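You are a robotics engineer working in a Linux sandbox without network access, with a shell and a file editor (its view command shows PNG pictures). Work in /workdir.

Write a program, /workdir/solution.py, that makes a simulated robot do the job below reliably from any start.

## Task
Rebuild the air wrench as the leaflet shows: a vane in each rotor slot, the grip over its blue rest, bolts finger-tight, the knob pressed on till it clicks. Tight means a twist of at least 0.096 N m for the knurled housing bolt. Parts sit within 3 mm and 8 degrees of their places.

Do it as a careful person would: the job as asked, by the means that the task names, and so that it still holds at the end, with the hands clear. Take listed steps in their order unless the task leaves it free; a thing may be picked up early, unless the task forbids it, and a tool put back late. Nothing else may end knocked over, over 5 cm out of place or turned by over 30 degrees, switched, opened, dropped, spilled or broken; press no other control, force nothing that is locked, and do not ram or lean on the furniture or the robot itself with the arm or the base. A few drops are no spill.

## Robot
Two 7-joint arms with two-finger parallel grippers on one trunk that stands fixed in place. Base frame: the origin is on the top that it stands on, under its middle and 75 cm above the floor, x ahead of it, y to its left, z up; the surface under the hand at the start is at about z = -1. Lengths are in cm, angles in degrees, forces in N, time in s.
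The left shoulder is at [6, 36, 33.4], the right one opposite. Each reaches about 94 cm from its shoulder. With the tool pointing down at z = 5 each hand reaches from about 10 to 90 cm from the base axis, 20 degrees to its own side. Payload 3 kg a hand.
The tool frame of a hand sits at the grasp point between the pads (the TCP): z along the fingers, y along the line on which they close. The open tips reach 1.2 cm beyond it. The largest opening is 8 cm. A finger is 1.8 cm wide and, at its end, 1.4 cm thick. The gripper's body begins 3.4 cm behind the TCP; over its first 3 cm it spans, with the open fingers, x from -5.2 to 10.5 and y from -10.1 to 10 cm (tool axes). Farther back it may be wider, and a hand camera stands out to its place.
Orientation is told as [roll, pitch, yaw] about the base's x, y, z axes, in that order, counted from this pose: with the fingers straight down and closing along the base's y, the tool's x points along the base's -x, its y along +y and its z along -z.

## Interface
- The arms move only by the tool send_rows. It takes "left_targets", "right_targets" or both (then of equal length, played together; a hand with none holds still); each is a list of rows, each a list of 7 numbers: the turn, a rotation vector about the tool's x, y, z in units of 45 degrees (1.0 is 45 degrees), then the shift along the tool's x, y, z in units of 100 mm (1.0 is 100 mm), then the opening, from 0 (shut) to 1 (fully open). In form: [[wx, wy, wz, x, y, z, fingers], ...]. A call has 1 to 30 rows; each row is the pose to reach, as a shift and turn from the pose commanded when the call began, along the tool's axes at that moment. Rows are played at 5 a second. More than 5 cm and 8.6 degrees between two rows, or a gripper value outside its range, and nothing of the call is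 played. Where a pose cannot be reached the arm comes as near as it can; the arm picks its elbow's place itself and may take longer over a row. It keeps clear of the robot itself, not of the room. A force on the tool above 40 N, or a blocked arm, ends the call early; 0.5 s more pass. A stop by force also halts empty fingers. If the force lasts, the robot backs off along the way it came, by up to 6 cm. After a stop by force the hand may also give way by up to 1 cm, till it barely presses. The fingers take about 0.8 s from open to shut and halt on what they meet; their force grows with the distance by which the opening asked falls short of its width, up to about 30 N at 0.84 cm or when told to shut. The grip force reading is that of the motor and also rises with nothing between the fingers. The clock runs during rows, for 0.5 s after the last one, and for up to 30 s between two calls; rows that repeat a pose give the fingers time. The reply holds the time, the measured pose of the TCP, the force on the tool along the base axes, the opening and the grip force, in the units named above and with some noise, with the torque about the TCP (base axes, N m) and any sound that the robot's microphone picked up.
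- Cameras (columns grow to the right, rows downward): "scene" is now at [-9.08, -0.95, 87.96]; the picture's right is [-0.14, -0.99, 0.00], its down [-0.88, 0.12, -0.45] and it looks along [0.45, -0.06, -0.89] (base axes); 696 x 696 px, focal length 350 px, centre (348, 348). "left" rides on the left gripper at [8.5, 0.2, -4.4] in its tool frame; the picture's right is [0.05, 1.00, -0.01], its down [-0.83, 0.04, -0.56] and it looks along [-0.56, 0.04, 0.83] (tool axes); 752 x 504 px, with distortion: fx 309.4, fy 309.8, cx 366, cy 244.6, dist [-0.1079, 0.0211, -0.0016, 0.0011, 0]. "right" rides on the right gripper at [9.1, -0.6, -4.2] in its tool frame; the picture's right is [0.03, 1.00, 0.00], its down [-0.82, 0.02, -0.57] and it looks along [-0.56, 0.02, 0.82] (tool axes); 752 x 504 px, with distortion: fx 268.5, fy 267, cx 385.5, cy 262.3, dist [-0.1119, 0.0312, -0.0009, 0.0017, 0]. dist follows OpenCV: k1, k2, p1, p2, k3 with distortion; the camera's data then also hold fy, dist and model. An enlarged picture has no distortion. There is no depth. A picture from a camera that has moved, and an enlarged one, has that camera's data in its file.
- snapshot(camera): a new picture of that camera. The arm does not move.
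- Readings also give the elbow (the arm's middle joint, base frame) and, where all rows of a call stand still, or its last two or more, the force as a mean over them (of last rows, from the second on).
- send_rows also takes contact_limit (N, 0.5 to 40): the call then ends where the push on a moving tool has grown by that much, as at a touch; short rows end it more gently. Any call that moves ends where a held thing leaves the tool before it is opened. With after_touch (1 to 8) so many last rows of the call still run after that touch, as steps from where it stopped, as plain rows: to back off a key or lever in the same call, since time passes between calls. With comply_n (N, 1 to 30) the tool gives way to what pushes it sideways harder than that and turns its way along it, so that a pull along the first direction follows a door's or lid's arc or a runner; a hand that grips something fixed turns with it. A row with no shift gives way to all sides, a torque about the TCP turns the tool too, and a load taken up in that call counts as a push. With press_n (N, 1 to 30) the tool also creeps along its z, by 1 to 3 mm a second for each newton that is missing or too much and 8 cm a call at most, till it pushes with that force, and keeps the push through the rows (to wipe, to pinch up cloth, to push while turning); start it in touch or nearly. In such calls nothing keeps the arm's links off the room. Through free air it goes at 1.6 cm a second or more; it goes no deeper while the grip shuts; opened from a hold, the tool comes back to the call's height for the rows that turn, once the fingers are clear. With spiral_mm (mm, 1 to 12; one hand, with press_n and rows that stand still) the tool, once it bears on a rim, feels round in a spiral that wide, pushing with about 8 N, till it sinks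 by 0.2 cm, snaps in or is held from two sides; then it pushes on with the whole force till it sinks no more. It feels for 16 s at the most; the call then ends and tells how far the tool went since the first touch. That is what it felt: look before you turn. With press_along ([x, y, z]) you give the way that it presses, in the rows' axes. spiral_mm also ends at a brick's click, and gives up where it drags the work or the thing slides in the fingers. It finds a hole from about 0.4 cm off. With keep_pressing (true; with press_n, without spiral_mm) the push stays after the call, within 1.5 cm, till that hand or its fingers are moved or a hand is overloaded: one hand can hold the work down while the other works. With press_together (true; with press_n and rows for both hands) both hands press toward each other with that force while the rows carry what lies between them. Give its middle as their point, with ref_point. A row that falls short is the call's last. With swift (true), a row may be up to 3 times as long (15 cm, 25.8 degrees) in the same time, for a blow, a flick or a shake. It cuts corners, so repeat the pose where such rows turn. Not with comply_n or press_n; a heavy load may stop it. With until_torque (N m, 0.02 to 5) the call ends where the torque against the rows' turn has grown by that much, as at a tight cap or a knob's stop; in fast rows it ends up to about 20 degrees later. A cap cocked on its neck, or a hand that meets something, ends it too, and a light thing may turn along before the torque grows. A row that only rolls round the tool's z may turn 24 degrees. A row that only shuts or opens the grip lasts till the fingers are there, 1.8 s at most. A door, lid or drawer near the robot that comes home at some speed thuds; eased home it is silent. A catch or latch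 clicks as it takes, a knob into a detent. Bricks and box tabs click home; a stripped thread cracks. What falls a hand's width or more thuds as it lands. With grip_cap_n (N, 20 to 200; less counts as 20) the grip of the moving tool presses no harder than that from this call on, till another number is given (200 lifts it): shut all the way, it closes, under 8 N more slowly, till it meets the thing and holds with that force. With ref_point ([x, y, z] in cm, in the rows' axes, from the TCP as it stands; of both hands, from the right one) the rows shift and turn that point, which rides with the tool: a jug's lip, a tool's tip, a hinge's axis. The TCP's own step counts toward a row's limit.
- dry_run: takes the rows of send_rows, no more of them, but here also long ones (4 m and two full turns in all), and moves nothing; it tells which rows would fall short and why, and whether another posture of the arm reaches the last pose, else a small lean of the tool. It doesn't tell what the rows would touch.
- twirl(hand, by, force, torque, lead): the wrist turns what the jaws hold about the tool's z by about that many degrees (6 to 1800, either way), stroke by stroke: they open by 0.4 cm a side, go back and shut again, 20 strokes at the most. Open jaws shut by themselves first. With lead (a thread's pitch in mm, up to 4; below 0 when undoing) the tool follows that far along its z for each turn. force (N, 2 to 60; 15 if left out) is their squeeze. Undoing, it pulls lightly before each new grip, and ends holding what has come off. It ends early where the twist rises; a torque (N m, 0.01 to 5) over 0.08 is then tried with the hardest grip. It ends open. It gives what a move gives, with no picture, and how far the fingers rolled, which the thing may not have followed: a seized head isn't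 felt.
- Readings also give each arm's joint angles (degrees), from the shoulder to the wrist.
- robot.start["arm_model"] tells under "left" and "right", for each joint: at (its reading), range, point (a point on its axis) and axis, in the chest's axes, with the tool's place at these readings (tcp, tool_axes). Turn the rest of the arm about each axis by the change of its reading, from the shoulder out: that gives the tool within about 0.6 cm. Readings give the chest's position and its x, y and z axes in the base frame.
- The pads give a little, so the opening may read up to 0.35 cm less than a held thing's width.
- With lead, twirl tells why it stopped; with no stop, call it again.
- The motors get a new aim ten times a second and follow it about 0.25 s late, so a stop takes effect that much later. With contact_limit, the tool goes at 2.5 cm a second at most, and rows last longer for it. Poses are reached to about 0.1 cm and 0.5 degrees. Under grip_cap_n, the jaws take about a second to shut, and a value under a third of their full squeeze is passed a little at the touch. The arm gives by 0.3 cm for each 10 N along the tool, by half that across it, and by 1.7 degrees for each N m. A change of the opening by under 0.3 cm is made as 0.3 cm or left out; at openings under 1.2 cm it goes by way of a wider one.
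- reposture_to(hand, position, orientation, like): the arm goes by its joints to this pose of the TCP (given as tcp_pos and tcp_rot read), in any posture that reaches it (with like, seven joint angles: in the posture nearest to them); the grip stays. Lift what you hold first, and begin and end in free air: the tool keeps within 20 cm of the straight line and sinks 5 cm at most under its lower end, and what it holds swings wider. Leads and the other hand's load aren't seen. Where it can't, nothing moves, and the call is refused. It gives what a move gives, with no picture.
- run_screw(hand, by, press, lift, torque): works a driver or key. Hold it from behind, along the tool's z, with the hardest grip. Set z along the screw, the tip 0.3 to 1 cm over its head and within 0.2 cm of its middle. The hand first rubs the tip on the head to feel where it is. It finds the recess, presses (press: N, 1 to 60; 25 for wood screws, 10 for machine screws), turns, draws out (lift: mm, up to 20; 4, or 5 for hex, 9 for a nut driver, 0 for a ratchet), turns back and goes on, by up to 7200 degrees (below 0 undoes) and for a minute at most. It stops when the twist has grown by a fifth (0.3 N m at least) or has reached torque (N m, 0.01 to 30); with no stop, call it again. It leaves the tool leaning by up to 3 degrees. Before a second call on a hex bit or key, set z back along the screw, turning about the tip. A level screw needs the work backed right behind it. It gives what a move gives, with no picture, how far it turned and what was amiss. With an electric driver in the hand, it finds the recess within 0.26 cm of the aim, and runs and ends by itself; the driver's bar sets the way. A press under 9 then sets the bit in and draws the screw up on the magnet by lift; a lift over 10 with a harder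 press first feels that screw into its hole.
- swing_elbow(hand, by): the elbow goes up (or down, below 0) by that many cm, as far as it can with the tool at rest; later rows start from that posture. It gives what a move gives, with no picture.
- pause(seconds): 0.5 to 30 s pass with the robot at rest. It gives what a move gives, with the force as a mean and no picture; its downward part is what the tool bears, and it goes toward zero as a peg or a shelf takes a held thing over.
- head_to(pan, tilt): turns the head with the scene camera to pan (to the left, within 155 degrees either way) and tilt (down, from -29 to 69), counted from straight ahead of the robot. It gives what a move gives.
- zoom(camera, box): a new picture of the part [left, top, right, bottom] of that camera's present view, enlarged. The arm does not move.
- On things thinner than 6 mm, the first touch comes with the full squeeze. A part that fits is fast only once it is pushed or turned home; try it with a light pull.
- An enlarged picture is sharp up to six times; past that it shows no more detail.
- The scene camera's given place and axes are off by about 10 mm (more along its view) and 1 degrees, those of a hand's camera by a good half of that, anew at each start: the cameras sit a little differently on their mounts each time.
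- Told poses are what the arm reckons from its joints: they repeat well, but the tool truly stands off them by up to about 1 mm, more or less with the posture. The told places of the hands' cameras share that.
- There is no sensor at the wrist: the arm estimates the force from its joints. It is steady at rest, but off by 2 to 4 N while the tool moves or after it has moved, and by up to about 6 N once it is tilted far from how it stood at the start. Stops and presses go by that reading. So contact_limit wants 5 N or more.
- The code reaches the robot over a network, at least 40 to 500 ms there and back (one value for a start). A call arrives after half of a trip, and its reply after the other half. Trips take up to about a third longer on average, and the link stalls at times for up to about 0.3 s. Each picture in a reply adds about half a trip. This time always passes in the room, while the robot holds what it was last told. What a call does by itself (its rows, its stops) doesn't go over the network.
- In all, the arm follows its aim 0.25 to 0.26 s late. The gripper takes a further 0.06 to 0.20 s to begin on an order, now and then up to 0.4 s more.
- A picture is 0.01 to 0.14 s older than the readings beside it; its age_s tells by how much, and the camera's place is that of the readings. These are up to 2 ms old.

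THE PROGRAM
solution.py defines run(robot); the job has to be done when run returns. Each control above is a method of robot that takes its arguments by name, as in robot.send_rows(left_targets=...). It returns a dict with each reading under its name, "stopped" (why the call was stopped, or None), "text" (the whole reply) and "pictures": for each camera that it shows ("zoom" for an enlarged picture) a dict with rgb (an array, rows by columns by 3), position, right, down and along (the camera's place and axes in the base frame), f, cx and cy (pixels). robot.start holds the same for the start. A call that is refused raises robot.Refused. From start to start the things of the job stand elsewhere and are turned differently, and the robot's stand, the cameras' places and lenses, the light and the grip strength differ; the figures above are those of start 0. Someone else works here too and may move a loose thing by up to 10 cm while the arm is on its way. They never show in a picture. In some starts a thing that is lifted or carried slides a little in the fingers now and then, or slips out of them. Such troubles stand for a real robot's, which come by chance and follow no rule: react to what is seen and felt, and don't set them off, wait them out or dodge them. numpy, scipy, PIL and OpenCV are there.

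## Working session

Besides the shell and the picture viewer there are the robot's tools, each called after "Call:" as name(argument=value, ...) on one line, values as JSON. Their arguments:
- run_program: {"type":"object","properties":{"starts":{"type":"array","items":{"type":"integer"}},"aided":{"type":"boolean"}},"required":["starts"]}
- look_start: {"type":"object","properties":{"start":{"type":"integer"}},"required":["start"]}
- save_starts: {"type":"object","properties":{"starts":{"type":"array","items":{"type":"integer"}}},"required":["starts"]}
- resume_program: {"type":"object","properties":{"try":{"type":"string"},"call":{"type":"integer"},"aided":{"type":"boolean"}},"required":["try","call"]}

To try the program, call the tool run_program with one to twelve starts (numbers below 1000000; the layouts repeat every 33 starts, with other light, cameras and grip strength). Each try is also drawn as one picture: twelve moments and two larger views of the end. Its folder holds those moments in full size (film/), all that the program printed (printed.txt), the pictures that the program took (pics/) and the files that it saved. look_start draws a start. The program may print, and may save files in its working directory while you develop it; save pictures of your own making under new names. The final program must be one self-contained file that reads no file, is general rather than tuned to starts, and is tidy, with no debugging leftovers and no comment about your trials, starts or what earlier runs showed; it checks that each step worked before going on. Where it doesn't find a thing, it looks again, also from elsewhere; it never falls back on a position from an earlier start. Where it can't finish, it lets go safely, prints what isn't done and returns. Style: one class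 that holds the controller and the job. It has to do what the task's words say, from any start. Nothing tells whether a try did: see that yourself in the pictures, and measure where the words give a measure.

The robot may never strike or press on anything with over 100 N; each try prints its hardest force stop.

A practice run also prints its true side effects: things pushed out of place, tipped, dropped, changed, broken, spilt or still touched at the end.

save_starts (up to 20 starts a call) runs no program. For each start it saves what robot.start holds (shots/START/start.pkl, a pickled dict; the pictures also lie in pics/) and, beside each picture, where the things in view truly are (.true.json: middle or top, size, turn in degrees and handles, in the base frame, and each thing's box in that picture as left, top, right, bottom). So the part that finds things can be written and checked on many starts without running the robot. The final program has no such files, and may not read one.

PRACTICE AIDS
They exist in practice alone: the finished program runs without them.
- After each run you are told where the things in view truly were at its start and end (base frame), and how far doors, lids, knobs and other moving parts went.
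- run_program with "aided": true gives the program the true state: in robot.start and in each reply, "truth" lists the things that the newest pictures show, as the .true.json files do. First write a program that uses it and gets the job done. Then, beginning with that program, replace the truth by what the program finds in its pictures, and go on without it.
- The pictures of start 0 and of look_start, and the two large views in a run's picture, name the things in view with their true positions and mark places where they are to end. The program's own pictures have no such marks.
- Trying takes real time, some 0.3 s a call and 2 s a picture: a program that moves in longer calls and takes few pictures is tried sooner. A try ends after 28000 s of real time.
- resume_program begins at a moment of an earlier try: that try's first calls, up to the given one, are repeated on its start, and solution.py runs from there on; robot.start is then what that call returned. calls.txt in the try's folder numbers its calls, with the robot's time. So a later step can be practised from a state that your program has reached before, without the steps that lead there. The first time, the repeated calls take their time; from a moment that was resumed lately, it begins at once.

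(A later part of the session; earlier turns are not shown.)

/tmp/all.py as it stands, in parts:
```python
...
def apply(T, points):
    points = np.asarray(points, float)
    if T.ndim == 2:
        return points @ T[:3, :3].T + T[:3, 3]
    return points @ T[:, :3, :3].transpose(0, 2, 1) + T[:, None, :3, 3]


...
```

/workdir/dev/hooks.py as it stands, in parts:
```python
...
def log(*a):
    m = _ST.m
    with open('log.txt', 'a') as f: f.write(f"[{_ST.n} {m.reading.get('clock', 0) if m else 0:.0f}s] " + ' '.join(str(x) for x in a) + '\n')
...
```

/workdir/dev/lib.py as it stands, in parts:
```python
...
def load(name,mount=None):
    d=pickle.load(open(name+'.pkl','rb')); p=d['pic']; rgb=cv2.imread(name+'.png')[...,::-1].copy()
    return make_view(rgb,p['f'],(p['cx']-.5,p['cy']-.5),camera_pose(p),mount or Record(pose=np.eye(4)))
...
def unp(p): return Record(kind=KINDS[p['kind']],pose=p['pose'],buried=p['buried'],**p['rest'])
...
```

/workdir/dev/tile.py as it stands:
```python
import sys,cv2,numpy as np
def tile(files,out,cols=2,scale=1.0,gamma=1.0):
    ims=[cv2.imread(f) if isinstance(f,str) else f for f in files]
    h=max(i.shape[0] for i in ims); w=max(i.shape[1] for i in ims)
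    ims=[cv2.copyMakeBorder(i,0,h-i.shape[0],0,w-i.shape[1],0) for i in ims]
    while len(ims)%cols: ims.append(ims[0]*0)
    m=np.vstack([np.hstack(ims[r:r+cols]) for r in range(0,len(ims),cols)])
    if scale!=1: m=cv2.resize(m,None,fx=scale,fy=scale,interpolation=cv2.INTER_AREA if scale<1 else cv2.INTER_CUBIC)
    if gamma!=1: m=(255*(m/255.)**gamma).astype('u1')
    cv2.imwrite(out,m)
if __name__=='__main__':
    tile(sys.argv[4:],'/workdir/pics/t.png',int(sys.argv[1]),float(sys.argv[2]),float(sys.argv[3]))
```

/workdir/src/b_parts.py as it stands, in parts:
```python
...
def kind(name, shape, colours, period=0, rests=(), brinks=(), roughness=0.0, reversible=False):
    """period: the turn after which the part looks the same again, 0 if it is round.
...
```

```bash
cd /workdir/dev; for s in 1 5 9 13 14 15 17; do awk '/===== bearing 0/{f=1} /===== pin/{f=0} f' ../runs/038_start$s/log.txt | grep -E "plan|show|push|SEAT" | sed -E 's/plan bearing \([^)]*\)//; s/pick \([^)]*\)//' | cut -c1-150; done; echo; sed -n 258,275p ../runs/038_start5/log.txt | cut -c1-250
```

```text
[154 301s]  right cost 3.1 w2.8  put (37.8,-4.2,6.0|y93.1 l0.0) lift 0.57
[173 327s] show ok (-0.02,0.03,-0.02|-0.1,-0.1,-0.0) sup 0.80
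[191 346s]   push 6N left 0.10: -0.05/0 -0.40/3 -0.41/6 -0.43/8 -0.43/0 xy [-0.02  0.01] F [ 3. -0.  6.]
[215 382s]   push 26N left 0.01: 0.65/1 0.36/6 0.26/3 0.26/7 0.15/4 0.15/8 0.06/10 -0.03/12 -0.28/6 -0.28/10 -0.28/14 -0.29/17 -0.29/21 -0.29/25 -0.29
[219 385s] SEATED bearing (-0.03,0.01,0.00|0.0,0.0,-0.0) in nose (-0.03,0.01,-1.10|y-0.0 l0.0) sup 0.78
[120 250s]  right cost 2.5 w2.8  put (32.1,0.5,5.9|y102.3 l0.0) lift 0.57
[141 288s] show ok (0.00,0.07,0.06|0.1,0.3,0.0) sup 0.79
[160 314s]   push 6N left 0.17: -0.04/-1 -0.36/3 -0.36/6 -0.44/-2 xy [-0.02  0.01] F [ 1. -2.  5.]
[184 357s]   push 26N left -0.05: 0.61/1 0.27/4 0.26/8 0.15/5 0.05/3 0.05/7 0.05/11 0.02/14 -0.31/6 -0.35/9 -0.35/13 -0.35/17 -0.35/21 -0.35/25 -0.35/
[188 360s] SEATED bearing (-0.03,0.02,0.00|0.0,0.0,-0.0) in nose (-0.03,0.02,-1.10|y-0.0 l0.0) sup 0.77
[85 139s]  left cost 2.3 w2.8  put (37.5,-19.7,6.7|y-103.2 l0.0) lift 0.57
[107 170s] show ok (-0.02,0.01,-0.02|0.2,0.2,-0.0) sup 0.74
[119 183s]   push 6N left 0.12: 0.01/1 -0.39/6 -0.41/9 -0.41/0 xy [0.01 0.05] F [ 2. -0.  6.]
[144 224s]   push 26N left 0.04: 0.65/-0 0.44/6 0.32/3 0.32/7 0.27/6 0.27/10 0.27/14 0.15/11 0.15/15 0.14/19 -0.10/13 -0.11/17 -0.11/21 -0.18/23 -0.25
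[148 226s] SEATED bearing (0.03,0.01,0.00|0.0,0.0,0.0) in nose (0.03,0.01,-1.10|y0.0 l0.0) sup 0.75
[86 146s]  left cost 2.2 w2.8  put (37.6,-15.0,5.8|y-107.1 l0.0) lift 0.57
[109 181s] show ok (0.05,-0.02,0.02|-0.2,-0.4,-0.0) sup 0.73
[122 196s]   push 6N left 0.11: -0.07/-0 -0.37/3 -0.42/6 -0.42/9 -0.42/-0 xy [0.03 0.04] F [-1.  4.  7.]
[147 238s]   push 26N left 0.00: 0.65/1 0.39/6 0.30/4 0.30/8 0.20/5 0.20/9 0.20/13 0.04/9 0.04/13 0.03/17 0.03/21 -0.30/13 -0.30/17 -0.30/21 -0.30/25 
[151 241s] SEATED bearing (-0.01,0.02,0.00|0.0,0.0,0.0) in nose (-0.01,0.02,-1.10|y0.0 l0.0) sup 0.73
[116 201s]  right cost 3.4 w2.8  put (37.5,-7.2,6.1|y85.4 l0.0) lift 0.57
[138 234s] show ok (0.03,0.04,-0.03|0.4,0.3,0.0) sup 0.71
[158 256s]   push 6N left 0.10: -0.13/-1 -0.43/5 -0.43/7 -0.43/0 xy [0.01 0.02] F [-2.  0.  9.]
[181 291s]   push 26N left 0.01: 0.65/1 0.35/5 0.25/3 0.25/7 0.10/3 0.10/7 0.09/11 0.05/14 -0.27/6 -0.29/9 -0.29/13 -0.29/17 -0.29/21 -0.29/25 -0.29/0
[185 294s] SEATED bearing (-0.02,0.01,0.00|0.0,0.0,-0.0) in nose (-0.02,0.01,-1.10|y-0.0 l0.0) sup 0.70
[262 458s]  right cost 3.2 w2.8  put (35.3,1.1,5.7|y94.3 l0.0) lift 0.57
[283 507s] show ok (0.05,-0.02,-0.15|0.3,-0.1,0.0) sup 0.75
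[300 525s]   push 6N left 0.01: -0.07/-0 -0.45/4 -0.52/5 -0.52/0 xy [-0.02  0.02] F [-1. -0.  5.]
[322 561s]   push 26N left 0.14: 0.53/0 0.47/3 0.46/6 0.34/3 0.33/7 0.14/6 0.14/10 0.11/14 -0.16/7 -0.16/11 -0.16/15 -0.16/19 -0.16/23 -0.16/27 -0.15/
[326 564s] SEATED bearing (-0.02,-0.01,0.00|0.0,0.0,-0.0) in nose (-0.02,-0.01,-1.10|y-0.0 l0.0) sup 0.75
[114 200s]  left cost 3.2 w2.8  put (35.6,0.2,5.8|y-94.1 l0.0) lift 0.57
[132 225s] show ok (-0.03,-0.01,0.01|0.1,0.2,0.0) sup 0.72
[142 236s]   push 6N left 0.04: -0.06/-1 -0.42/5 -0.49/6 -0.49/0 xy [0.02 0.01] F [1. 1. 7.]
[165 272s]   push 26N left 0.02: 0.63/1 0.30/5 0.30/9 0.25/8 0.16/5 0.16/9 0.16/13 -0.02/9 -0.02/13 -0.06/16 -0.17/17 -0.27/19 -0.27/23 -0.28/26 -0.27
[169 275s] SEATED bearing (0.01,0.01,0.00|0.0,0.0,0.0) in nose (0.01,0.01,-1.10|y0.0 l0.0) sup 0.72

[1292 1968s]   push 6N left -0.01: 6.43/-0 0.99/-0 xy [-1.84 -3.04] F [-0.  4.  3.]
[1298 1975s]   push 6N left 0.00: 0.72/0 -0.30/-2 xy [-1.8  -3.09] F [-1.  3.  1.]
[1298 1975s] let go at (-1.80,-3.09,-0.30|y-139.9 l0.1) F [0.8, -0.4, 0.7]
[1303 1980s] SEATED bolt (0.00,0.00,-0.03|0.0,-0.0,-0.0) in nose (-1.78,-3.08,-0.33|y-0.0 l0.0) sup 0.55
[1303 1980s] ===== tighten wall 2917
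[1308 1990s]    twirl left {'hand': 'left', 'by': 1100, 'force': 15, 'lead': 0.8} [32.18, -2.98, 14.85] F [-1.0, 2.3, 2.2] gap 2.18 None {'fingers rolled': 1060.0, 'strokes': 7}
[1318 2069s]    twirl left {'hand': 'left', 'by': 1100, 'force': 15, 'lead': 0.8} [32.24, -3.03, 14.93] F [-1.0, 0.9, 2.0] gap 2.16 None {'fingers rolled': 1100.0, 'strokes': 7}
[1324 2145s]    twirl left {'hand': 'left', 'by': 1100, 'force': 15, 'lead': 0.8} [32.26, -3.0, 15.5] F [-0.1, 1.0, 1.5] gap 0.0 the force on the tool passed its limit at 56 N (the readings are from after the stop); the commanded pose is n {'fingers 
[1333 2208s]    send_rows left {'until_torque': 0.16} [32.25, -3.08, 13.91] F [-0.9, 0.1, 2.0] gap 1.27 stopped in row 3 (left hand): the torque grew by the amount asked; the commanded pose is now the measured one 
[1337 2213s]    send_rows left {'until_torque': 0.16} [32.25, -3.07, 13.9] F [-2.4, 1.8, 2.4] gap 1.27 stopped in row 2 (left hand): the torque grew by the amount asked; the commanded pose is now the measured one 
[1341 2218s] SEATED bolt (0.00,-0.00,-0.00|-0.1,-0.1,-0.0) in nose (3.57,0.01,-0.80|y87.7 l0.2) sup 0.41
[1341 2218s] ===== tighten wall 3168
[1346 2228s]    twirl left {'hand': 'left', 'by': 1100, 'force': 15, 'lead': 0.8} [35.11, 2.4, 14.83] F [-1.3, 0.4, 2.1] gap 2.18 None {'fingers rolled': 1040.0, 'strokes': 7}
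[1356 2308s]    twirl left {'hand': 'left', 'by': 1100, 'force': 15, 'lead': 0.8} [35.12, 2.37, 15.0] F [-1.6, 0.8, 0.7] gap 2.16 None {'fingers rolled': 1030.0, 'strokes': 7}
[1365 2384s]    twirl left {'hand': 'left', 'by': 1100, 'force': 15, 'lead': 0.8} [35.07, 2.35, 15.12] F [-3.2, 1.2, 1.0] gap 2.18 it turns too hard, or the strokes slip, at about 0.21 N m {'fingers rolled': 179.0, 'strokes': 5}
[1372 2429s]    send_rows left {'until_torque': 0.16} [35.12, 2.41, 13.98] F [-2.5, 2.2, 2.7] gap 1.27 stopped in row 2 (left hand): the torque grew by the amount asked; the commanded pose is now the measured one 
[1376 2434s]    send_rows left {'until_torque': 0.16} [35.11, 2.41, 13.97] F [-2.8, -0.4, 2.3] gap 1.27 stopped in row 3 (left hand): the torque grew by the amount asked; the commanded pose is now the measured one 
[1380 2439s] SEATED bolt (-0.00,0.00,0.01|0.1,-0.1,-0.0) in nose (-1.80,3.07,-0.79|y87.7 l0.1) sup 0.46
```

```bash
cd /workdir/dev; grep -n "not tight" ../runs/038_start17/log.txt; awk '/===== tighten/{f=1} f' ../runs/038_start17/log.txt | grep -v " dry " | sed -E "s/\{'hand.*lead': 0.8\}//; s/\(the readings.*//" | cut -c1-200 | awk '{k=$0; sub(/^\[[^]]*\]/,"",k); if(k!=p)print; p=k}' | head -70
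```

```text
343:[1728 2695s] TROUBLE LookupError('a bolt is not tight')
[1623 2190s] ===== tighten wall 4256
[1630 2201s]    twirl left  [35.4, -3.36, 14.91] F [0.7, -0.8, -0.1] gap 2.18 None {'fingers rolled': 1050.0, 'strokes': 7}
[1640 2278s]    twirl left  [35.37, -3.35, 15.09] F [1.2, 0.6, -0.6] gap 2.16 None {'fingers rolled': 1090.0, 'strokes': 7}
[1646 2350s]    twirl left  [35.43, -3.28, 15.15] F [1.0, -0.1, 0.9] gap 2.14 it turns too hard, or the strokes slip, at about 0.18 N m {'fingers rolled': 773.0, 'strokes': 7}
[1655 2422s]    send_rows left {'until_torque': 0.16} [35.36, -3.29, 13.81] F [2.4, -2.5, -0.1] gap 1.28 stopped in row 7 (left hand): the torque grew by the amount asked; the commanded pose is now th
[1659 2428s]    send_rows left {'until_torque': 0.16} [35.37, -3.31, 13.84] F [2.7, -0.6, -1.5] gap 1.28 stopped in row 6 (left hand): the torque grew by the amount asked; the commanded pose is now th
[1663 2434s] SEATED bolt (-0.00,-0.00,0.01|-0.1,-0.1,0.0) in nose (3.57,0.00,-0.79|y94.1 l0.1) sup 0.51
[1663 2434s] ===== tighten wall 4764
[1671 2446s]    twirl left  [38.82, 1.74, 14.98] F [1.1, -0.7, 1.1] gap 2.16 None {'fingers rolled': 1020.0, 'strokes': 7}
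[1679 2518s]    twirl left  [38.81, 1.75, 15.15] F [2.8, -0.8, -1.1] gap 2.16 None {'fingers rolled': 1020.0, 'strokes': 7}
[1686 2589s]    twirl left  [38.83, 1.76, 15.08] F [2.2, -1.3, -0.6] gap 2.14 it turns too hard, or the strokes slip, at about 0.18 N m {'fingers rolled': 149.0, 'strokes': 4}
[1696 2625s]    send_rows left {'until_torque': 0.16} [38.84, 1.79, 13.84] F [0.9, -2.1, -1.9] gap 1.3 stopped in row 3 (left hand): the torque grew by the amount asked; the commanded pose is now the 
[1700 2630s]    send_rows left {'until_torque': 0.16} [38.77, 1.73, 13.84] F [0.0, 2.2, -0.1] gap 1.26 None 
[1704 2641s]    send_rows left {'until_torque': 0.16} [38.82, 1.73, 13.89] F [5.7, -4.1, -0.6] gap 1.28 None 
[1708 2653s]    send_rows left {'until_torque': 0.16} [38.8, 1.74, 13.86] F [5.5, -3.2, -1.1] gap 1.26 stopped in row 18 (left hand): the torque grew by the amount asked; the commanded pose is now the
[1712 2662s]    send_rows left {'until_torque': 0.16} [38.8, 1.74, 13.86] F [4.3, -4.5, -1.2] gap 1.28 None 
[1716 2673s]    send_rows left {'until_torque': 0.16} [38.83, 1.74, 13.88] F [1.3, 0.0, 0.0] gap 1.28 stopped in row 5 (left hand): the torque grew by the amount asked; the commanded pose is now the m
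[1720 2678s]    send_rows left {'until_torque': 0.16} [38.82, 1.72, 13.88] F [0.2, -2.8, 1.2] gap 1.3 None 
[1724 2690s]    send_rows left {'until_torque': 0.16} [38.83, 1.76, 13.89] F [2.3, -0.8, 0.2] gap 1.28 stopped in row 3 (left hand): the torque grew by the amount asked; the commanded pose is now the 
[1728 2695s] SEATED bolt (-0.00,0.00,0.00|0.1,0.1,-0.0) in nose (-1.80,3.08,-0.80|y94.1 l0.1) sup 0.42
[1728 2695s] TROUBLE LookupError('a bolt is not tight')
[1734 2706s]    reposture_to right {'hand': 'right', 'position': [50.1655531769377, -52.07494673630643, 40.0], 'orientation': [0, 0, 0.0], 'like': [-20, -10, 0, 120, 0, 65, -20]} [50.18, -52.1, 39.98]
[1739 2716s]    reposture_to left {'hand': 'left', 'position': [50.1655531769377, 52.07494673630643, 40.0], 'orientation': [0, 0, 0.0], 'like': [-20, -10, 0, 120, 0, 65, -20]} [50.15, 52.09, 39.96] F 
[1747 2718s] find_parts 1 None kno(16.7,34.1,-0.9|y0.0 l0.1)0.45
[1747 2718s] ===== tighten wall 5422
[1756 2738s]    twirl left  [38.81, 1.75, 15.07] F [4.4, -0.8, -0.1] gap 2.14 None {'fingers rolled': 766.0, 'strokes': 8}
[1761 2816s]    twirl left  [38.85, 1.73, 15.15] F [2.3, -1.4, -0.1] gap 2.14 None {'fingers rolled': 608.0, 'strokes': 9}
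[1768 2894s]    twirl left  [38.79, 1.74, 15.14] F [3.6, -1.2, -0.9] gap 2.14 None {'fingers rolled': 770.0, 'strokes': 7}
[1773 2963s]    twirl left  [38.81, 1.67, 15.24] F [2.2, -0.8, -1.7] gap 2.14 None {'fingers rolled': 1020.0, 'strokes': 7}
[1780 3034s]    twirl left  [38.83, 1.87, 15.25] F [2.6, -1.2, 0.8] gap 2.14 None {'fingers rolled': 1020.0, 'strokes': 7}
[1790 3108s]    send_rows left {'until_torque': 0.16} [38.84, 1.78, 13.87] F [3.6, -0.8, -0.9] gap 1.28 stopped in row 7 (left hand): the torque grew by the amount asked; the commanded pose is now the
[1794 3114s]    send_rows left {'until_torque': 0.16} [38.84, 1.77, 13.83] F [4.0, -2.2, 0.6] gap 1.26 stopped in row 6 (left hand): the torque grew by the amount asked; the commanded pose is now the 
[1798 3120s] SEATED bolt (-0.00,-0.00,0.00|-0.0,-0.0,-0.0) in nose (-1.79,3.09,-0.80|y94.1 l0.0) sup 0.40
[1798 3120s] ===== tighten wall 6110
[1803 3129s]    twirl left  [32.62, 2.15, 14.97] F [1.4, -1.8, -2.0] gap 2.16 None {'fingers rolled': 1100.0, 'strokes': 7}
[1810 3203s]    twirl left  [32.65, 2.2, 14.83] F [0.9, 0.1, -0.4] gap 2.16 None {'fingers rolled': 1100.0, 'strokes': 7}
[1816 3276s]    twirl left  [32.66, 2.08, 14.95] F [3.8, -1.6, -1.3] gap 2.14 it turns too hard, or the strokes slip, at about 0.21 N m {'fingers rolled': 219.0, 'strokes': 6}
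[1825 3323s]    send_rows left {'until_torque': 0.16} [32.61, 2.19, 13.88] F [1.5, -0.9, -0.4] gap 1.28 stopped in row 9 (left hand): the torque grew by the amount asked; the commanded pose is now the
[1829 3330s]    send_rows left {'until_torque': 0.16} [32.62, 2.18, 13.86] F [2.7, -1.3, 0.0] gap 1.28 stopped in row 9 (left hand): the torque grew by the amount asked; the commanded pose is now the 
[1833 3336s] SEATED bolt (-0.00,0.00,-0.00|0.2,0.2,-0.0) in nose (-1.80,-3.11,-0.80|y94.1 l0.3) sup 0.49
[1833 3336s] ===== knob 18 wall 6459
[1833 3336s] plan knob (16.67,34.07,-0.87|y0.0 l0.1) NONE
[1833 3336s] ASIDE knob
[1833 3336s] plan knob (16.67,34.07,-0.87|y0.0 l0.1) NONE
[1833 3336s] NOTE drags 876 [[-32.4, -21.3, -6.1], [-32.4, -21.3, -4.5]] ('right', 8, '(-26.49,-20.51,-3.47|y105.0 l35.0)', [0.0, 7.7, 0.0])
[1886 3362s] Traceback (most recent call last):
  File "solution.py", line 2178, in run
    try: _test(_restore(robot, _BLOB) if _BLOB else Mechanic(robot))
         ~~~~~^^^^^^^^^^^^^^^^^^^^^^^^^^^^^^^^^^^^^^^^^^^^^^^^^^^^^^
  File "solution.py", line 2174, in _test
    def _test(m): m.work()
                  ~~~~~~^^
  File "solution.py", line 2035, in work
    self.persist(self.install, kind)
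    ~~~~~~~~~~~~^^^^^^^^^^^^^^^^^^^^
  File "solution.py", line 2022, in persist
    return step(*arguments)
  File "solution.py", line 2140, in new
    try: return old(*a)
                ~~~^^^^
  File "solution.py", line 2102, in new
    r = old(*a, **k)
  File "solution.py", line 1959, in install
    way = self.fetch(kind)
  File "solution.py", line 1920, in fetch
    self.drag_out(parts[0])
    ~~~~~~~~~~~~~^^^^^^^^^^
  File "solution.py", line 1878, in drag_out
    self.park(self.other(hand))
    ~~~~~~~~~^^^^^^^^^^^^^^^^^^
```

```bash
cd /workdir/dev; grep -E "ASIDE|plan|fine|close|still|TROUBLE|NOTE|stray" ../runs/038_start15/log.txt | cut -c1-190 | awk '{k=$0; sub(/^\[[^]]*\]/,"",k); if(k!=p)print; p=k}' | awk -F'[][ ]' '($2<135)||($2>600&&$2<860)'; ls ../runs/038_start15/o*rotor* | head -8
```

```text
[92 176s] ASIDE rotor
[96 187s] plan rotor (37.85,-24.00,1.11|y-170.1 l90.6) right cost 18.0 w4 pick (34.4,-22.8,1.8|y159.2 l10.0) put (43.5,-43.8,1.7|y-45.1 l19.2) lift 0.00
[106 205s] close True (29.80,-20.88,1.23|y127.3 l90.5) chg (-0.20,0.07,8.63|-1.5,179.1,-0.9) sup 0.40
[108 205s] plan rotor (29.80,-20.88,1.23|y127.3 l90.5) right cost 18.0 w4 pick (34.3,-22.7,1.9|y159.0 l10.0) put (44.6,-44.3,1.7|y135.1 l18.2) lift 0.00
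[117 223s] close True (29.80,-20.88,1.20|y127.3 l90.6) chg (-0.03,-0.01,-0.00|0.2,-0.1,-0.0) sup 0.39
[120 226s] still False (0.02,-0.03,0.07|0.0,0.0,0.0) sup 0.14
[120 226s] TROUBLE LookupError('the rotor has been moved')
[602 952s] plan rotor (29.80,-20.93,1.01|y8.5 l88.8) right cost 18.0 w4 pick (34.3,-22.8,1.8|y159.4 l10.0) put (44.6,-44.3,1.7|y134.8 l19.4) lift 0.00
[612 988s] close True (37.85,-23.94,1.15|y-49.4 l90.0) chg (0.05,0.03,8.60|-1.8,-179.1,-1.3) sup 0.36
[614 988s] plan rotor (37.85,-23.94,1.15|y-49.4 l90.0) right cost 17.9 w4 pick (34.4,-22.7,1.8|y158.9 l10.0) put (43.5,-43.8,1.7|y-45.0 l18.3) lift 0.00
[623 1006s] close True (37.87,-23.92,1.12|y-49.6 l90.0) chg (-0.04,0.00,-0.01|-0.1,-0.1,-0.1) sup 0.36
[626 1009s] still False (0.00,-0.01,0.05|-0.0,0.0,0.0) sup 0.13
[626 1009s] TROUBLE LookupError('the rotor has been moved')
[652 1030s] NOTE scan [ -1. -55.  -1.] ['rotor']
[659 1069s] find_stray rotor (-5.5,-57.2,1.1|y-57.4 l92.5)0.15 40s
[659 1069s] NOTE scan [ 34. -22.   1.] ['rotor']
[666 1111s] find_stray rotor (29.8,-20.9,1.4|y-2.6 l91.7)0.40 57s
[666 1111s] NOTE drags 914 [[21.5, -7.1, -3.7], [24.9, 0.2, -4.0]] ('right', 4, '(22.68,-3.63,-1.00|y90.0 l10.0)', [-3.2, -1.3, 0.0])
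[682 1165s] TROUBLE LookupError('the rotor has been drawn into the open')
[700 1185s] plan rotor (38.13,-22.41,1.05|y163.1 l90.2) NONE
[700 1185s] ASIDE housing
[702 1185s] plan housing (40.99,-26.88,-0.92|y-74.8 l0.6) right cost 3.2 w3 pick (39.7,-22.2,3.7|y105.2 l19.5) put (47.1,-32.9,3.6|y45.0 l15.0) lift 0.00
[708 1211s] close True (40.86,-26.75,-0.87|y-75.0 l0.1) chg (-0.15,-0.08,0.05|-0.3,0.6,-0.2) sup 0.66
[711 1213s] still True (-0.01,0.03,-0.00|-0.0,-0.0,-0.0) sup 0.70
[733 1241s] plan rotor (38.13,-22.41,1.05|y163.1 l90.2) NONE
[733 1241s] ASIDE rotor
[735 1241s] plan rotor (38.13,-22.41,1.05|y163.1 l90.2) right cost 1.3 w1.17 pick (37.3,-21.9,1.4|y150.0 l10.0) put (58.0,-49.3,1.4|y90.0 l3.0) lift 0.00
[743 1262s] close True (30.65,-18.05,1.20|y134.8 l90.4) chg (-0.18,0.00,8.66|-4.0,179.4,-0.8) sup 0.38
[745 1262s] plan rotor (30.65,-18.05,1.20|y134.8 l90.4) right cost 1.0 w1.17 pick (37.6,-22.0,1.4|y-29.5 l10.0) put (58.0,-42.3,1.4|y90.0 l5.6) lift 0.00
[754 1281s] close True (30.61,-18.02,1.22|y134.6 l90.9) chg (0.03,-0.00,-0.06|0.2,-0.4,-0.3) sup 0.35
[757 1284s] still True (0.01,-0.03,-0.10|-0.0,0.0,-0.0) sup 0.29
[806 1340s] plan rotor (57.98,-50.16,1.14|y-90.1 l90.1) right cost 6.4 w4 pick (58.1,-44.3,1.5|y93.0 l36.4) put (35.5,0.8,9.3|y134.2 l55.0) lift 0.00
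[814 1353s] close True (57.82,-50.13,1.12|y-106.4 l89.6) chg (-0.02,-0.16,0.03|-0.2,0.5,-16.2) sup 0.35
[816 1353s] plan rotor (57.82,-50.13,1.12|y-106.4 l89.6) right cost 7.2 w4 pick (57.9,-44.3,1.5|y93.4 l40.6) put (35.3,0.8,9.4|y90.4 l50.0) lift 0.00
[824 1368s] close True (57.83,-50.13,1.12|y-101.7 l89.7) chg (-0.01,0.00,-0.00|0.2,-0.0,4.4) sup 0.37
[827 1370s] still True (-0.00,0.00,0.04|-0.0,0.0,0.0) sup 0.39
../runs/038_start15/o0106_closerotor.jpg
../runs/038_start15/o0117_closerotor.jpg
../runs/038_start15/o0120_stillrotor.jpg
../runs/038_start15/o0151_closerotor.jpg
../runs/038_start15/o0154_stillrotor.jpg
../runs/038_start15/o0184_closerotor.jpg
../runs/038_start15/o0187_stillrotor.jpg
../runs/038_start15/o0217_closerotor.jpg
```

```bash
cd /workdir/dev; R=../runs/038_start15; python3 - <<'EOF'
import cv2,numpy as np
R='/workdir/runs/038_start15/'
a=cv2.imread(R+'o0117_closerotor.jpg'); b=cv2.imread(R+'o0120_stillrotor.jpg'); c=cv2.imread(R+'o0824_closerotor.jpg')
rows=[a,c,b]; W=max(r.shape[1] for r in rows)
im=np.vstack([cv2.copyMakeBorder(r,0,0,0,W-r.shape[1],0) for r in rows]); print(im.shape)
cv2.imwrite('/workdir/pics/t.png',cv2.resize(im,None,fx=.8,fy=.8,interpolation=cv2.INTER_AREA))
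EOF
```

```text
(1494, 1504, 3)
```

View /workdir/pics/t.png

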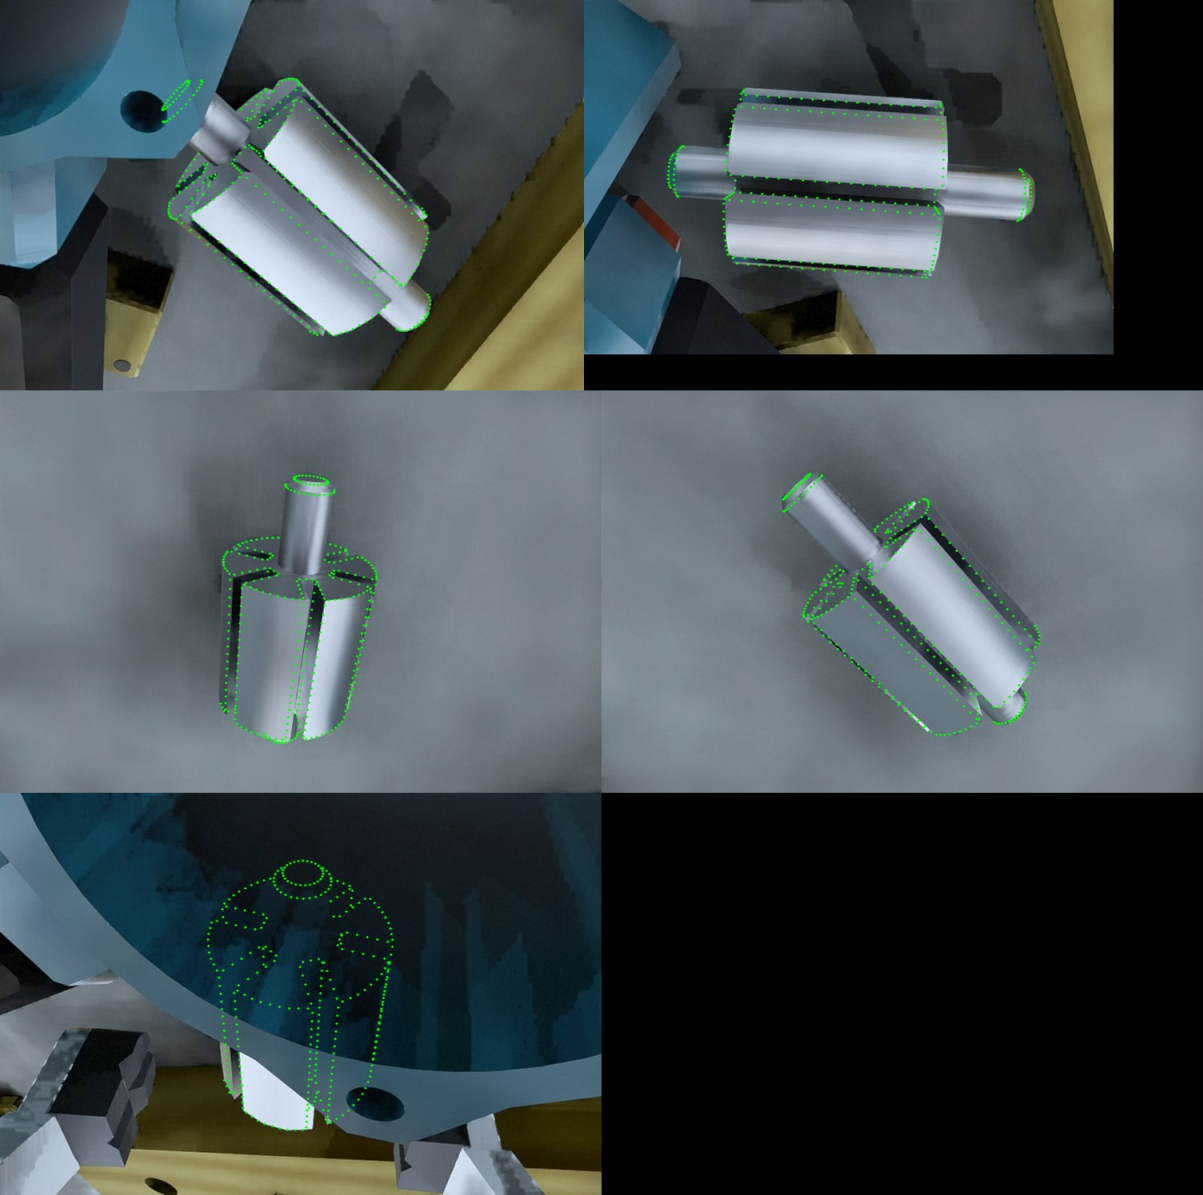

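```bash
cd /workdir/dev; cat > seg <<'EOF'
#!/bin/bash
# seg RUN from to [width]
awk -F'[][ ]' -v a=$2 -v b=$3 '$2>=a&&$2<=b' ../runs/$1/log.txt | grep -vE " dry |reposture" | cut -c1-${4:-170} | awk '{k=$0; sub(/^\[[^]]*\]/,"",k); if(k!=p)print; p=k}'
EOF
chmod +x seg; ./seg 038_start17 170 260; echo; ./seg 038_start17 355 400; echo; grep -n "===== rear" ../runs/038_start17/log.txt
```

```text
[173 282s] plan pin (23.14,-18.42,-0.88|y-0.1 l2.1) right cost 1.5 w0.4 pick (23.3,-18.5,3.9|y50.2 l20.4) put (35.4,-2.1,8.9|y85.9 l20.0) lift 0.00
[176 287s] close True (23.39,-18.45,-0.92|y-0.9 l0.6) chg (0.25,-0.03,-0.04|-1.0,-2.4,-0.7) sup 0.67
[179 288s] still True (-0.01,-0.01,0.00|-0.0,-0.0,-0.0) sup 0.63
[182 292s]    send_rows right {} [23.36, -18.42, 7.94] F [2.1, 0.3, 0.2] gap 0.0 stopped in row 7 (right hand): the held thing left the tool; the commanded pose is now th
[182 294s] let go at (19.51,-10.84,-2.06|y93.3 l0.6) F [2.1, 0.3, 0.2]
[185 298s] TROUBLE LookupError('the pin is not in the fingers')
[204 316s] find_parts 8 None hou(30.7,-32.4,-0.7|y82.5 l10.1)0.68 cov(49.5,-32.8,-0.9|y108.0 l0.8)0.58 cyl(42.5,32.7,-0.9|y97.9 l0.4)0.78 rea(15.1,4.9,-0.9|y-40.4 l0.5)0.
[204 316s] ===== pin 1 wall 368
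[212 316s] find_parts 8 None hou(30.7,-32.4,-0.7|y82.5 l10.1)0.70 cov(49.5,-32.8,-0.9|y108.0 l0.7)0.57 cyl(42.5,32.7,-0.9|y97.9 l0.4)0.77 rea(15.1,4.9,-0.9|y-40.5 l0.5)0.
[226 352s] find_parts 1 block pin(23.3,-18.5,-0.9|y-0.1 l0.3)0.43
[231 361s] plan pin (23.32,-18.50,-0.93|y-0.1 l0.3) right cost 1.8 w0.4 pick (23.4,-18.4,3.9|y79.9 l20.2) put (35.4,-2.1,8.9|y85.9 l20.0) lift 0.00
[235 370s] close True (23.49,-18.20,-0.92|y-0.3 l0.9) chg (0.17,0.30,0.01|1.0,-0.5,-0.1) sup 0.60
[238 371s] still False (-0.24,-0.39,0.01|0.0,0.0,0.0) sup 0.09
[238 371s] TROUBLE LookupError('the pin has been moved')
[255 389s] find_parts 8 None hou(30.7,-32.4,-0.7|y82.5 l10.1)0.75 cov(49.5,-32.8,-0.9|y107.9 l0.7)0.58 cyl(42.5,32.7,-0.9|y98.0 l0.5)0.76 fro(29.5,46.8,-0.8|y31.5 l1.2)0.
[255 389s] ===== pin 1 wall 450

[355 516s]   push 26N left -0.04: 5.84/1 5.54/6 5.53/10 5.52/13 5.49/17 5.49/21 5.46/24 5.46/28 5.52/2 xy [ 2.46 -0.01] F [ 2.  1. 31.]
[359 519s] SEATED pin (0.00,0.00,-0.00|1.2,-0.2,-0.0) in nose (2.42,0.00,-1.10|y-0.0 l1.2) sup 0.60
[359 519s] ===== front plate 2 wall 607
[366 529s] plan front plate (29.46,46.77,-0.85|y31.6 l1.3) left cost 18.7 w5.6 pick (29.5,46.6,0.7|y-68.2 l30.7) put (35.5,0.3,6.5|y165.5 l30.0) lift 0.37
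[370 536s] close False (29.46,46.77,-0.85|y31.6 l1.3) chg (-0.00,-0.00,-0.00|-0.0,0.0,-0.0) sup 0.69
[370 536s] TROUBLE LookupError('the front plate is not where it was')
[389 557s] find_parts 8 None hou(30.7,-32.4,-0.7|y82.5 l10.1)0.70 cov(49.5,-32.8,-0.9|y107.9 l0.7)0.58 cyl(42.5,32.7,-0.9|y97.9 l0.4)0.77 fro(31.8,56.0,-0.9|y29.3 l1.1)0.
[389 557s] ===== front plate 2 wall 649
[391 557s] plan front plate (31.80,56.00,-0.85|y29.3 l1.1) left cost 5.9 w5.6 pick (31.7,56.1,0.7|y-41.0 l29.7) put (35.7,0.3,6.5|y-164.5 l30.0) lift 0.22
[398 578s] close True (31.61,55.55,-0.91|y28.9 l0.2) chg (-0.39,-0.30,-0.05|-0.8,0.7,-0.4) sup 0.72

174:[894 1181s] ===== rear plate 11 wall 1638
224:[1133 1504s] ===== rear plate 11 wall 2633
```

```bash
cd /workdir/dev; ./seg 038_start17 894 1215 200 | grep -vE "load ok|find_parts"; ls ../runs/038_start17/o09[0-9]*rear* | head -12
```

```text
[894 1181s] SEATED vane (0.00,0.00,0.00|0.0,0.0,-0.0) in nose (1.26,-0.73,0.50|y-29.8 l0.0) sup 0.38
[894 1181s] ===== rear plate 11 wall 1638
[899 1188s] plan rear plate (15.11,4.86,-0.87|y-40.4 l0.4) right cost 0.3 w3.7 pick (15.1,4.9,1.3|y159.6 l0.4) put (35.5,0.1,12.2|y97.9 l0.0) lift 0.00
[906 1200s] close True (15.14,4.92,-0.91|y-40.4 l0.3) chg (-0.02,0.06,-0.04|-0.4,0.5,0.1) sup 0.71
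[909 1203s] still True (-0.00,-0.03,-0.00|0.0,-0.0,0.0) sup 0.76
[919 1218s] show ok (0.10,-0.06,-0.05|0.1,-0.5,0.2) sup 0.66
[930 1232s]   push 4N left 0.01: 6.66/-1 6.06/-1 xy [ 0.01 -0.02] F [ 2.  1. -0.]
[935 1238s]   push 6N left -0.00: 5.92/-1 5.59/-1 xy [ 0.07 -0.01] F [2. 2. 1.]
[943 1253s]   push 6N left 0.32: 5.48/-0 5.45/3 5.36/5 5.28/7 5.23/6 5.23/5 5.22/9 5.23/0 xy [ 0.03 -0.03] F [ 3.  1. 10.]
[948 1257s] show SLID (0.08,0.04,-0.00|1.8,-5.0,-0.2) sup 0.65
[959 1271s]   push 4N left -0.03: 6.72/0 6.01/-0 xy [0.03 0.01] F [ 3.  1. -0.]
[964 1276s]   push 6N left -0.04: 5.83/-1 5.56/-1 xy [0.1 0. ] F [ 1.  1. -2.]
[970 1289s]   push 6N left 0.53: 5.47/1 5.46/5 5.45/8 5.45/8 5.43/8 5.42/-0 xy [ 0.08 -0.01] F [1. 1. 8.]
[975 1294s] show ok (0.03,0.00,-0.04|0.5,-1.2,-0.1) sup 0.65
[990 1314s]   push 4N left 0.05: 6.71/1 6.10/1 xy [-0.02  0.09] F [ 1.  1. -2.]
[995 1319s]   push 6N left 0.05: 5.98/2 5.65/2 xy [ 0.13 -0.07] F [1. 4. 1.]
[1001 1332s]   push 6N left 0.53: 5.47/1 5.46/5 5.46/9 5.43/8 5.43/8 5.45/0 xy [ 0.14 -0.01] F [1. 4. 8.]
[1006 1337s] show ok (0.00,0.01,-0.01|0.1,-0.4,-0.2) sup 0.67
[1020 1354s]   push 4N left -0.03: 6.72/0 6.02/1 xy [ 0.04 -0.07] F [1. 2. 1.]
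[1024 1358s]   push 6N left 0.01: 5.85/0 5.61/-2 xy [ 0.13 -0.03] F [ 2.  1. -2.]
[1030 1371s]   push 6N left 0.56: 5.49/-1 5.45/6 5.45/6 5.46/7 5.47/0 xy [0.12 0.02] F [1. 2. 6.]
[1035 1376s] show ok (-0.00,0.01,-0.01|0.1,-0.4,0.1) sup 0.63
[1051 1396s]   push 4N left 0.06: 6.72/0 6.11/0 xy [0.   0.01] F [ 2.  1. -0.]
[1056 1402s]   push 6N left 0.01: 5.90/-1 5.61/-1 xy [0.12 0.01] F [ 2.  3. -1.]
[1062 1415s]   push 6N left 0.53: 5.46/-0 5.45/3 5.44/7 5.43/7 5.43/7 5.46/1 xy [ 0.09 -0.01] F [2. 2. 6.]
[1067 1420s] show ok (0.03,-0.01,-0.01|0.2,-0.5,0.1) sup 0.61
[1080 1437s]   push 4N left 0.05: 6.68/-1 6.10/-1 xy [0.1  0.02] F [ 3.  2. -0.]
[1085 1443s]   push 6N left 0.02: 5.95/-1 5.62/-1 xy [0.11 0.02] F [ 2.  1. -0.]
[1091 1456s]   push 6N left 0.53: 5.45/-1 5.45/3 5.45/7 5.44/6 5.43/6 5.44/0 xy [0.08 0.04] F [ 1. -0.  7.]
[1092 1458s] TROUBLE LookupError('the rear plate does not go in')
[1113 1484s]   push 4N left 0.60: -3.32/1 -5.82/4 -6.00/3 -6.14/4 -6.14/7 -6.06/2 xy [ -3.02 -20.57] F [ 1. -1.  6.]
[1113 1484s] let go at (-3.02,-20.57,-6.06|y53.6 l7.5) F [0.8, -0.3, -0.1]
[1133 1504s] ===== rear plate 11 wall 2633
[1135 1504s] plan rear plate (15.05,4.88,-0.87|y-40.8 l0.5) right cost 0.5 w3.7 pick (15.0,4.9,1.3|y-170.8 l0.5) put (35.6,0.1,12.2|y131.4 l0.0) lift 0.00
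[1142 1524s] close True (15.08,4.93,-0.90|y-40.8 l0.2) chg (-0.01,0.05,-0.03|-0.3,0.5,-0.0) sup 0.67
[1145 1526s] still True (0.00,0.01,-0.00|-0.0,0.0,-0.0) sup 0.71
[1155 1542s] show ok (0.14,-0.02,-0.06|0.0,-0.3,0.0) sup 0.63
[1175 1568s]   push 4N left -0.05: 6.70/0 6.00/0 xy [ 0.05 -0.02] F [2. 1. 1.]
[1180 1574s]   push 6N left -0.05: 5.89/1 5.55/0 xy [0.15 0.02] F [ 1.  4. -1.]
[1187 1585s]   push 6N left -0.03: 5.47/2 5.43/5 4.96/3 4.86/3 xy [0.06 0.02] F [0. 2. 5.]
[1187 1585s] let go at (0.06,0.02,4.86|y-4.4 l0.4) F [2.7, -0.1, 3.0]
[1192 1589s] SEATED rear plate (-0.07,0.04,0.00|0.0,0.0,0.3) in nose (0.06,0.07,4.90|y-3.9 l0.0) sup 0.70
[1192 1589s] ===== bearing 12 wall 2803
[1196 1595s] plan bearing (27.69,10.64,-0.88|y-0.0 l0.1) left cost 2.4 w2.8 pick (27.7,10.6,0.9|y-0.0 l0.1) put (35.7,0.2,12.6|y-98.0 l0.0) lift 0.27
[1203 1606s] close True (27.63,10.59,-0.90|y0.0 l0.1) chg (-0.06,-0.06,-0.02|-0.1,0.0,0.0) sup 0.74
[1206 1608s] still True (-0.01,-0.04,0.00|-0.0,0.0,-0.0) sup 0.64
../runs/038_start17/o0906_closerearplate.jpg
../runs/038_start17/o0909_stillrearplate.jpg
../runs/038_start17/o0919_loadrearplate.jpg
../runs/038_start17/o0925_loadrearplate.jpg
../runs/038_start17/o0932_loadrearplate.jpg
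../runs/038_start17/o0948_loadrearplate.jpg
../runs/038_start17/o0953_loadrearplate.jpg
../runs/038_start17/o0961_loadrearplate.jpg
../runs/038_start17/o0975_loadrearplate.jpg
../runs/038_start17/o0982_loadrearplate.jpg
../runs/038_start17/o0985_loadrearplate.jpg
../runs/038_start17/o0992_loadrearplate.jpg
```

```bash
cd /workdir/dev; export OMP_NUM_THREADS=1; cat > t35.py <<'EOF'
from lib import *
R='../runs/038_start17/'
for f in sorted(glob.glob(R+'w*.pkl')):
    n=int(f[-8:-4])
    if not (890<n<1000 or 1150<n<1195): continue
    d=pickle.load(open(f,'rb')); hs=[unp(p) for p in d['hiders']]; N=inv(hs[0].pose); g={p.kind.name:N@p.pose for p in hs}
    print(n,'pin',apply(g['pin'],(0,0,6.6))[:2].round(2),'cylhole',apply(g['cylinder'],(2.42,0,4.4))[:2].round(2),'rotor',apply(g['rotor'],(0,0,7.5))[:2].round(2),'rear',g['rear plate'][:3,3].round(2),'hole',apply(g['rear plate'],(2.42,0,0)).round(2))
EOF
python3 t35.py; python3 tile.py 1 0.9 1 ../runs/038_start17/o0992_loadrearplate.jpg ../runs/038_start17/o1192_seatrearplate.jpg
```

```text
Traceback (most recent call last):
  File "/workdir/dev/t35.py", line 7, in <module>
    print(n,'pin',apply(g['pin'],(0,0,6.6))[:2].round(2),'cylhole',apply(g['cylinder'],(2.42,0,4.4))[:2].round(2),'rotor',apply(g['rotor'],(0,0,7.5))[:2].round(2),'rear',g['rear plate'][:3,3].round(2),'hole',apply(g['rear plate'],(2.42,0,0)).round(2))
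                                                                                                                                                                          ~^^^^^^^^^^^^^^
KeyError: 'rear plate'
```

View /workdir/pics/t.png

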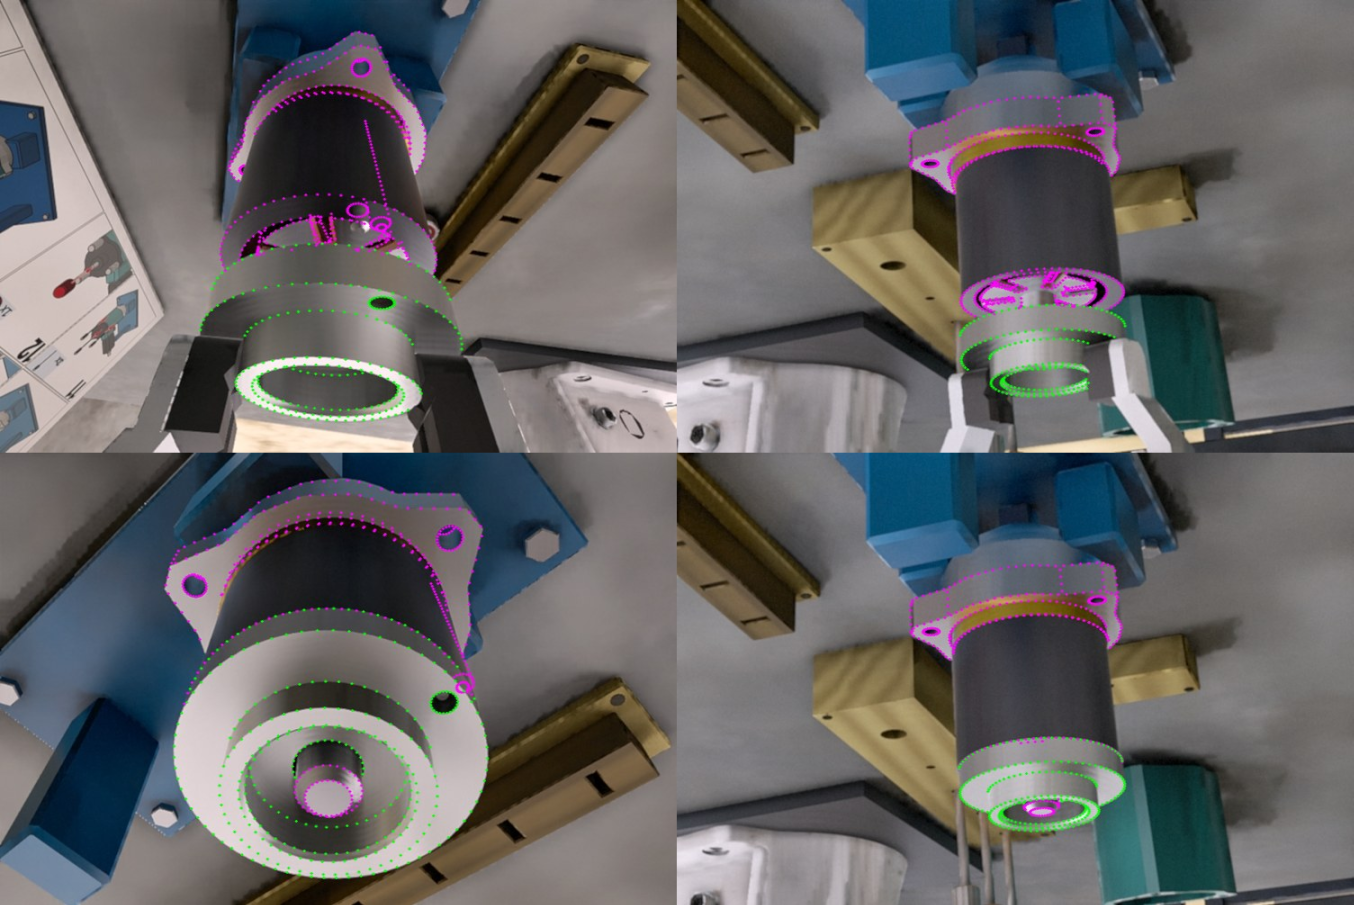

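```bash
cd /workdir/dev; export OMP_NUM_THREADS=1; cat > t35.py <<'EOF'
from lib import *
for R in sorted(glob.glob('../runs/038_*')+glob.glob('../runs/032_*')):
    rows=[]
    for f in sorted(glob.glob(R+'/w*.pkl')):
        d=pickle.load(open(f,'rb')); hs=[unp(p) for p in d['hiders']]; N=inv(hs[0].pose); g={p.kind.name:N@p.pose for p in hs}; cur=hs[-4].kind.name
        if 'cylinder' in g and 'pin' in g: rows.append((cur,int(f[-8:-4]),apply(g['pin'],(0,0,6.0))[:2],apply(g['cylinder'],(2.42,0,4.4))[:2],apply(g.get('rear plate',np.eye(4)),(2.42,0,0))[:2]))
    v=[r for r in rows if r[0]=='vane']; r=[r for r in rows if r[0]=='rear plate']
    if v and r: print(R[8:],*[f'| {x[1]} pin {x[2].round(2)} hole {x[3].round(2)}' for x in (v[0],r[0],r[-1])],'rear',r[-1][4].round(2))
EOF
python3 t35.py
```

```text
032_start10 | 445 pin [ 2.42 -0.07] hole [ 2.43 -0.06] | 750 pin [ 2.44 -0.06] hole [ 2.43 -0.05] | 772 pin [ 2.47 -0.04] hole [ 2.46 -0.07] rear [ 2.44 -0.06]
032_start11 | 432 pin [2.5  0.05] hole [ 2.45 -0.01] | 1185 pin [2.49 0.01] hole [ 2.41 -0.  ] | 1211 pin [2.47 0.07] hole [2.42 0.03] rear [2.45 0.04]
032_start12 | 434 pin [2.44 0.04] hole [ 2.44 -0.01] | 828 pin [2.45 0.03] hole [ 2.45 -0.01] | 878 pin [2.43 0.11] hole [2.43 0.06] rear [2.47 0.14]
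032_start13 | 419 pin [ 2.5  -0.03] hole [ 2.48 -0.02] | 774 pin [ 2.5  -0.03] hole [ 2.48 -0.02] | 794 pin [ 2.47 -0.05] hole [ 2.47 -0.02] rear [ 2.44 -0.05]
032_start2 | 526 pin [ 2.38 -0.06] hole [ 2.38 -0.05] | 875 pin [2.43 0.02] hole [ 2.43 -0.01] | 900 pin [2.41 0.03] hole [ 2.41 -0.01] rear [2.42 0.02]
032_start3 | 456 pin [ 2.4  -0.06] hole [ 2.41 -0.05] | 759 pin [ 2.39 -0.05] hole [ 2.41 -0.04] | 781 pin [ 2.39 -0.07] hole [ 2.38 -0.04] rear [ 2.4  -0.05]
032_start7 | 483 pin [2.57 0.03] hole [2.44 0.06] | 793 pin [2.43 0.09] hole [2.43 0.05] | 815 pin [2.43 0.09] hole [2.44 0.05] rear [2.41 0.08]
038_start1 | 497 pin [2.41 0.08] hole [2.42 0.06] | 814 pin [2.41 0.07] hole [2.42 0.05] | 837 pin [2.41 0.11] hole [2.41 0.04] rear [2.41 0.08]
038_start13 | 445 pin [ 2.45 -0.04] hole [ 2.44 -0.04] | 747 pin [ 2.46 -0.03] hole [ 2.45 -0.03] | 774 pin [ 2.43 -0.03] hole [2.43 0.04] rear [ 2.45 -0.04]
038_start14 | 493 pin [2.45 0.08] hole [2.44 0.06] | 813 pin [2.45 0.08] hole [2.44 0.05] | 845 pin [2.45 0.06] hole [2.44 0.05] rear [2.44 0.07]
038_start15 | 958 pin [ 2.48 -0.03] hole [ 2.46 -0.03] | 1285 pin [ 2.47 -0.03] hole [ 2.46 -0.03] | 1310 pin [ 2.45 -0.01] hole [2.44 0.01] rear [ 2.45 -0.04]
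038_start17 | 597 pin [ 2.6  -0.36] hole [ 2.41 -0.05] | 919 pin [ 2.63 -0.39] hole [ 2.41 -0.06] | 1192 pin [ 2.8  -0.15] hole [ 2.46 -0.  ] rear [ 2.54 -0.15]
038_start19 | 548 pin [ 2.24 -0.07] hole [2.41 0.01] | 1252 pin [2.45 0.02] hole [2.44 0.02] | 1276 pin [2.45 0.02] hole [2.43 0.03] rear [ 2.45 -0.  ]
038_start5 | 498 pin [ 2.41 -0.05] hole [ 2.4  -0.02] | 812 pin [ 2.42 -0.06] hole [ 2.39 -0.04] | 845 pin [ 2.41 -0.08] hole [ 2.41 -0.06] rear [ 2.41 -0.07]
038_start9 | 428 pin [ 2.22 -0.1 ] hole [ 2.46 -0.02] | 728 pin [ 2.48 -0.05] hole [ 2.46 -0.03] | 754 pin [ 2.46 -0.06] hole [ 2.46 -0.02] rear [ 2.44 -0.05]
```

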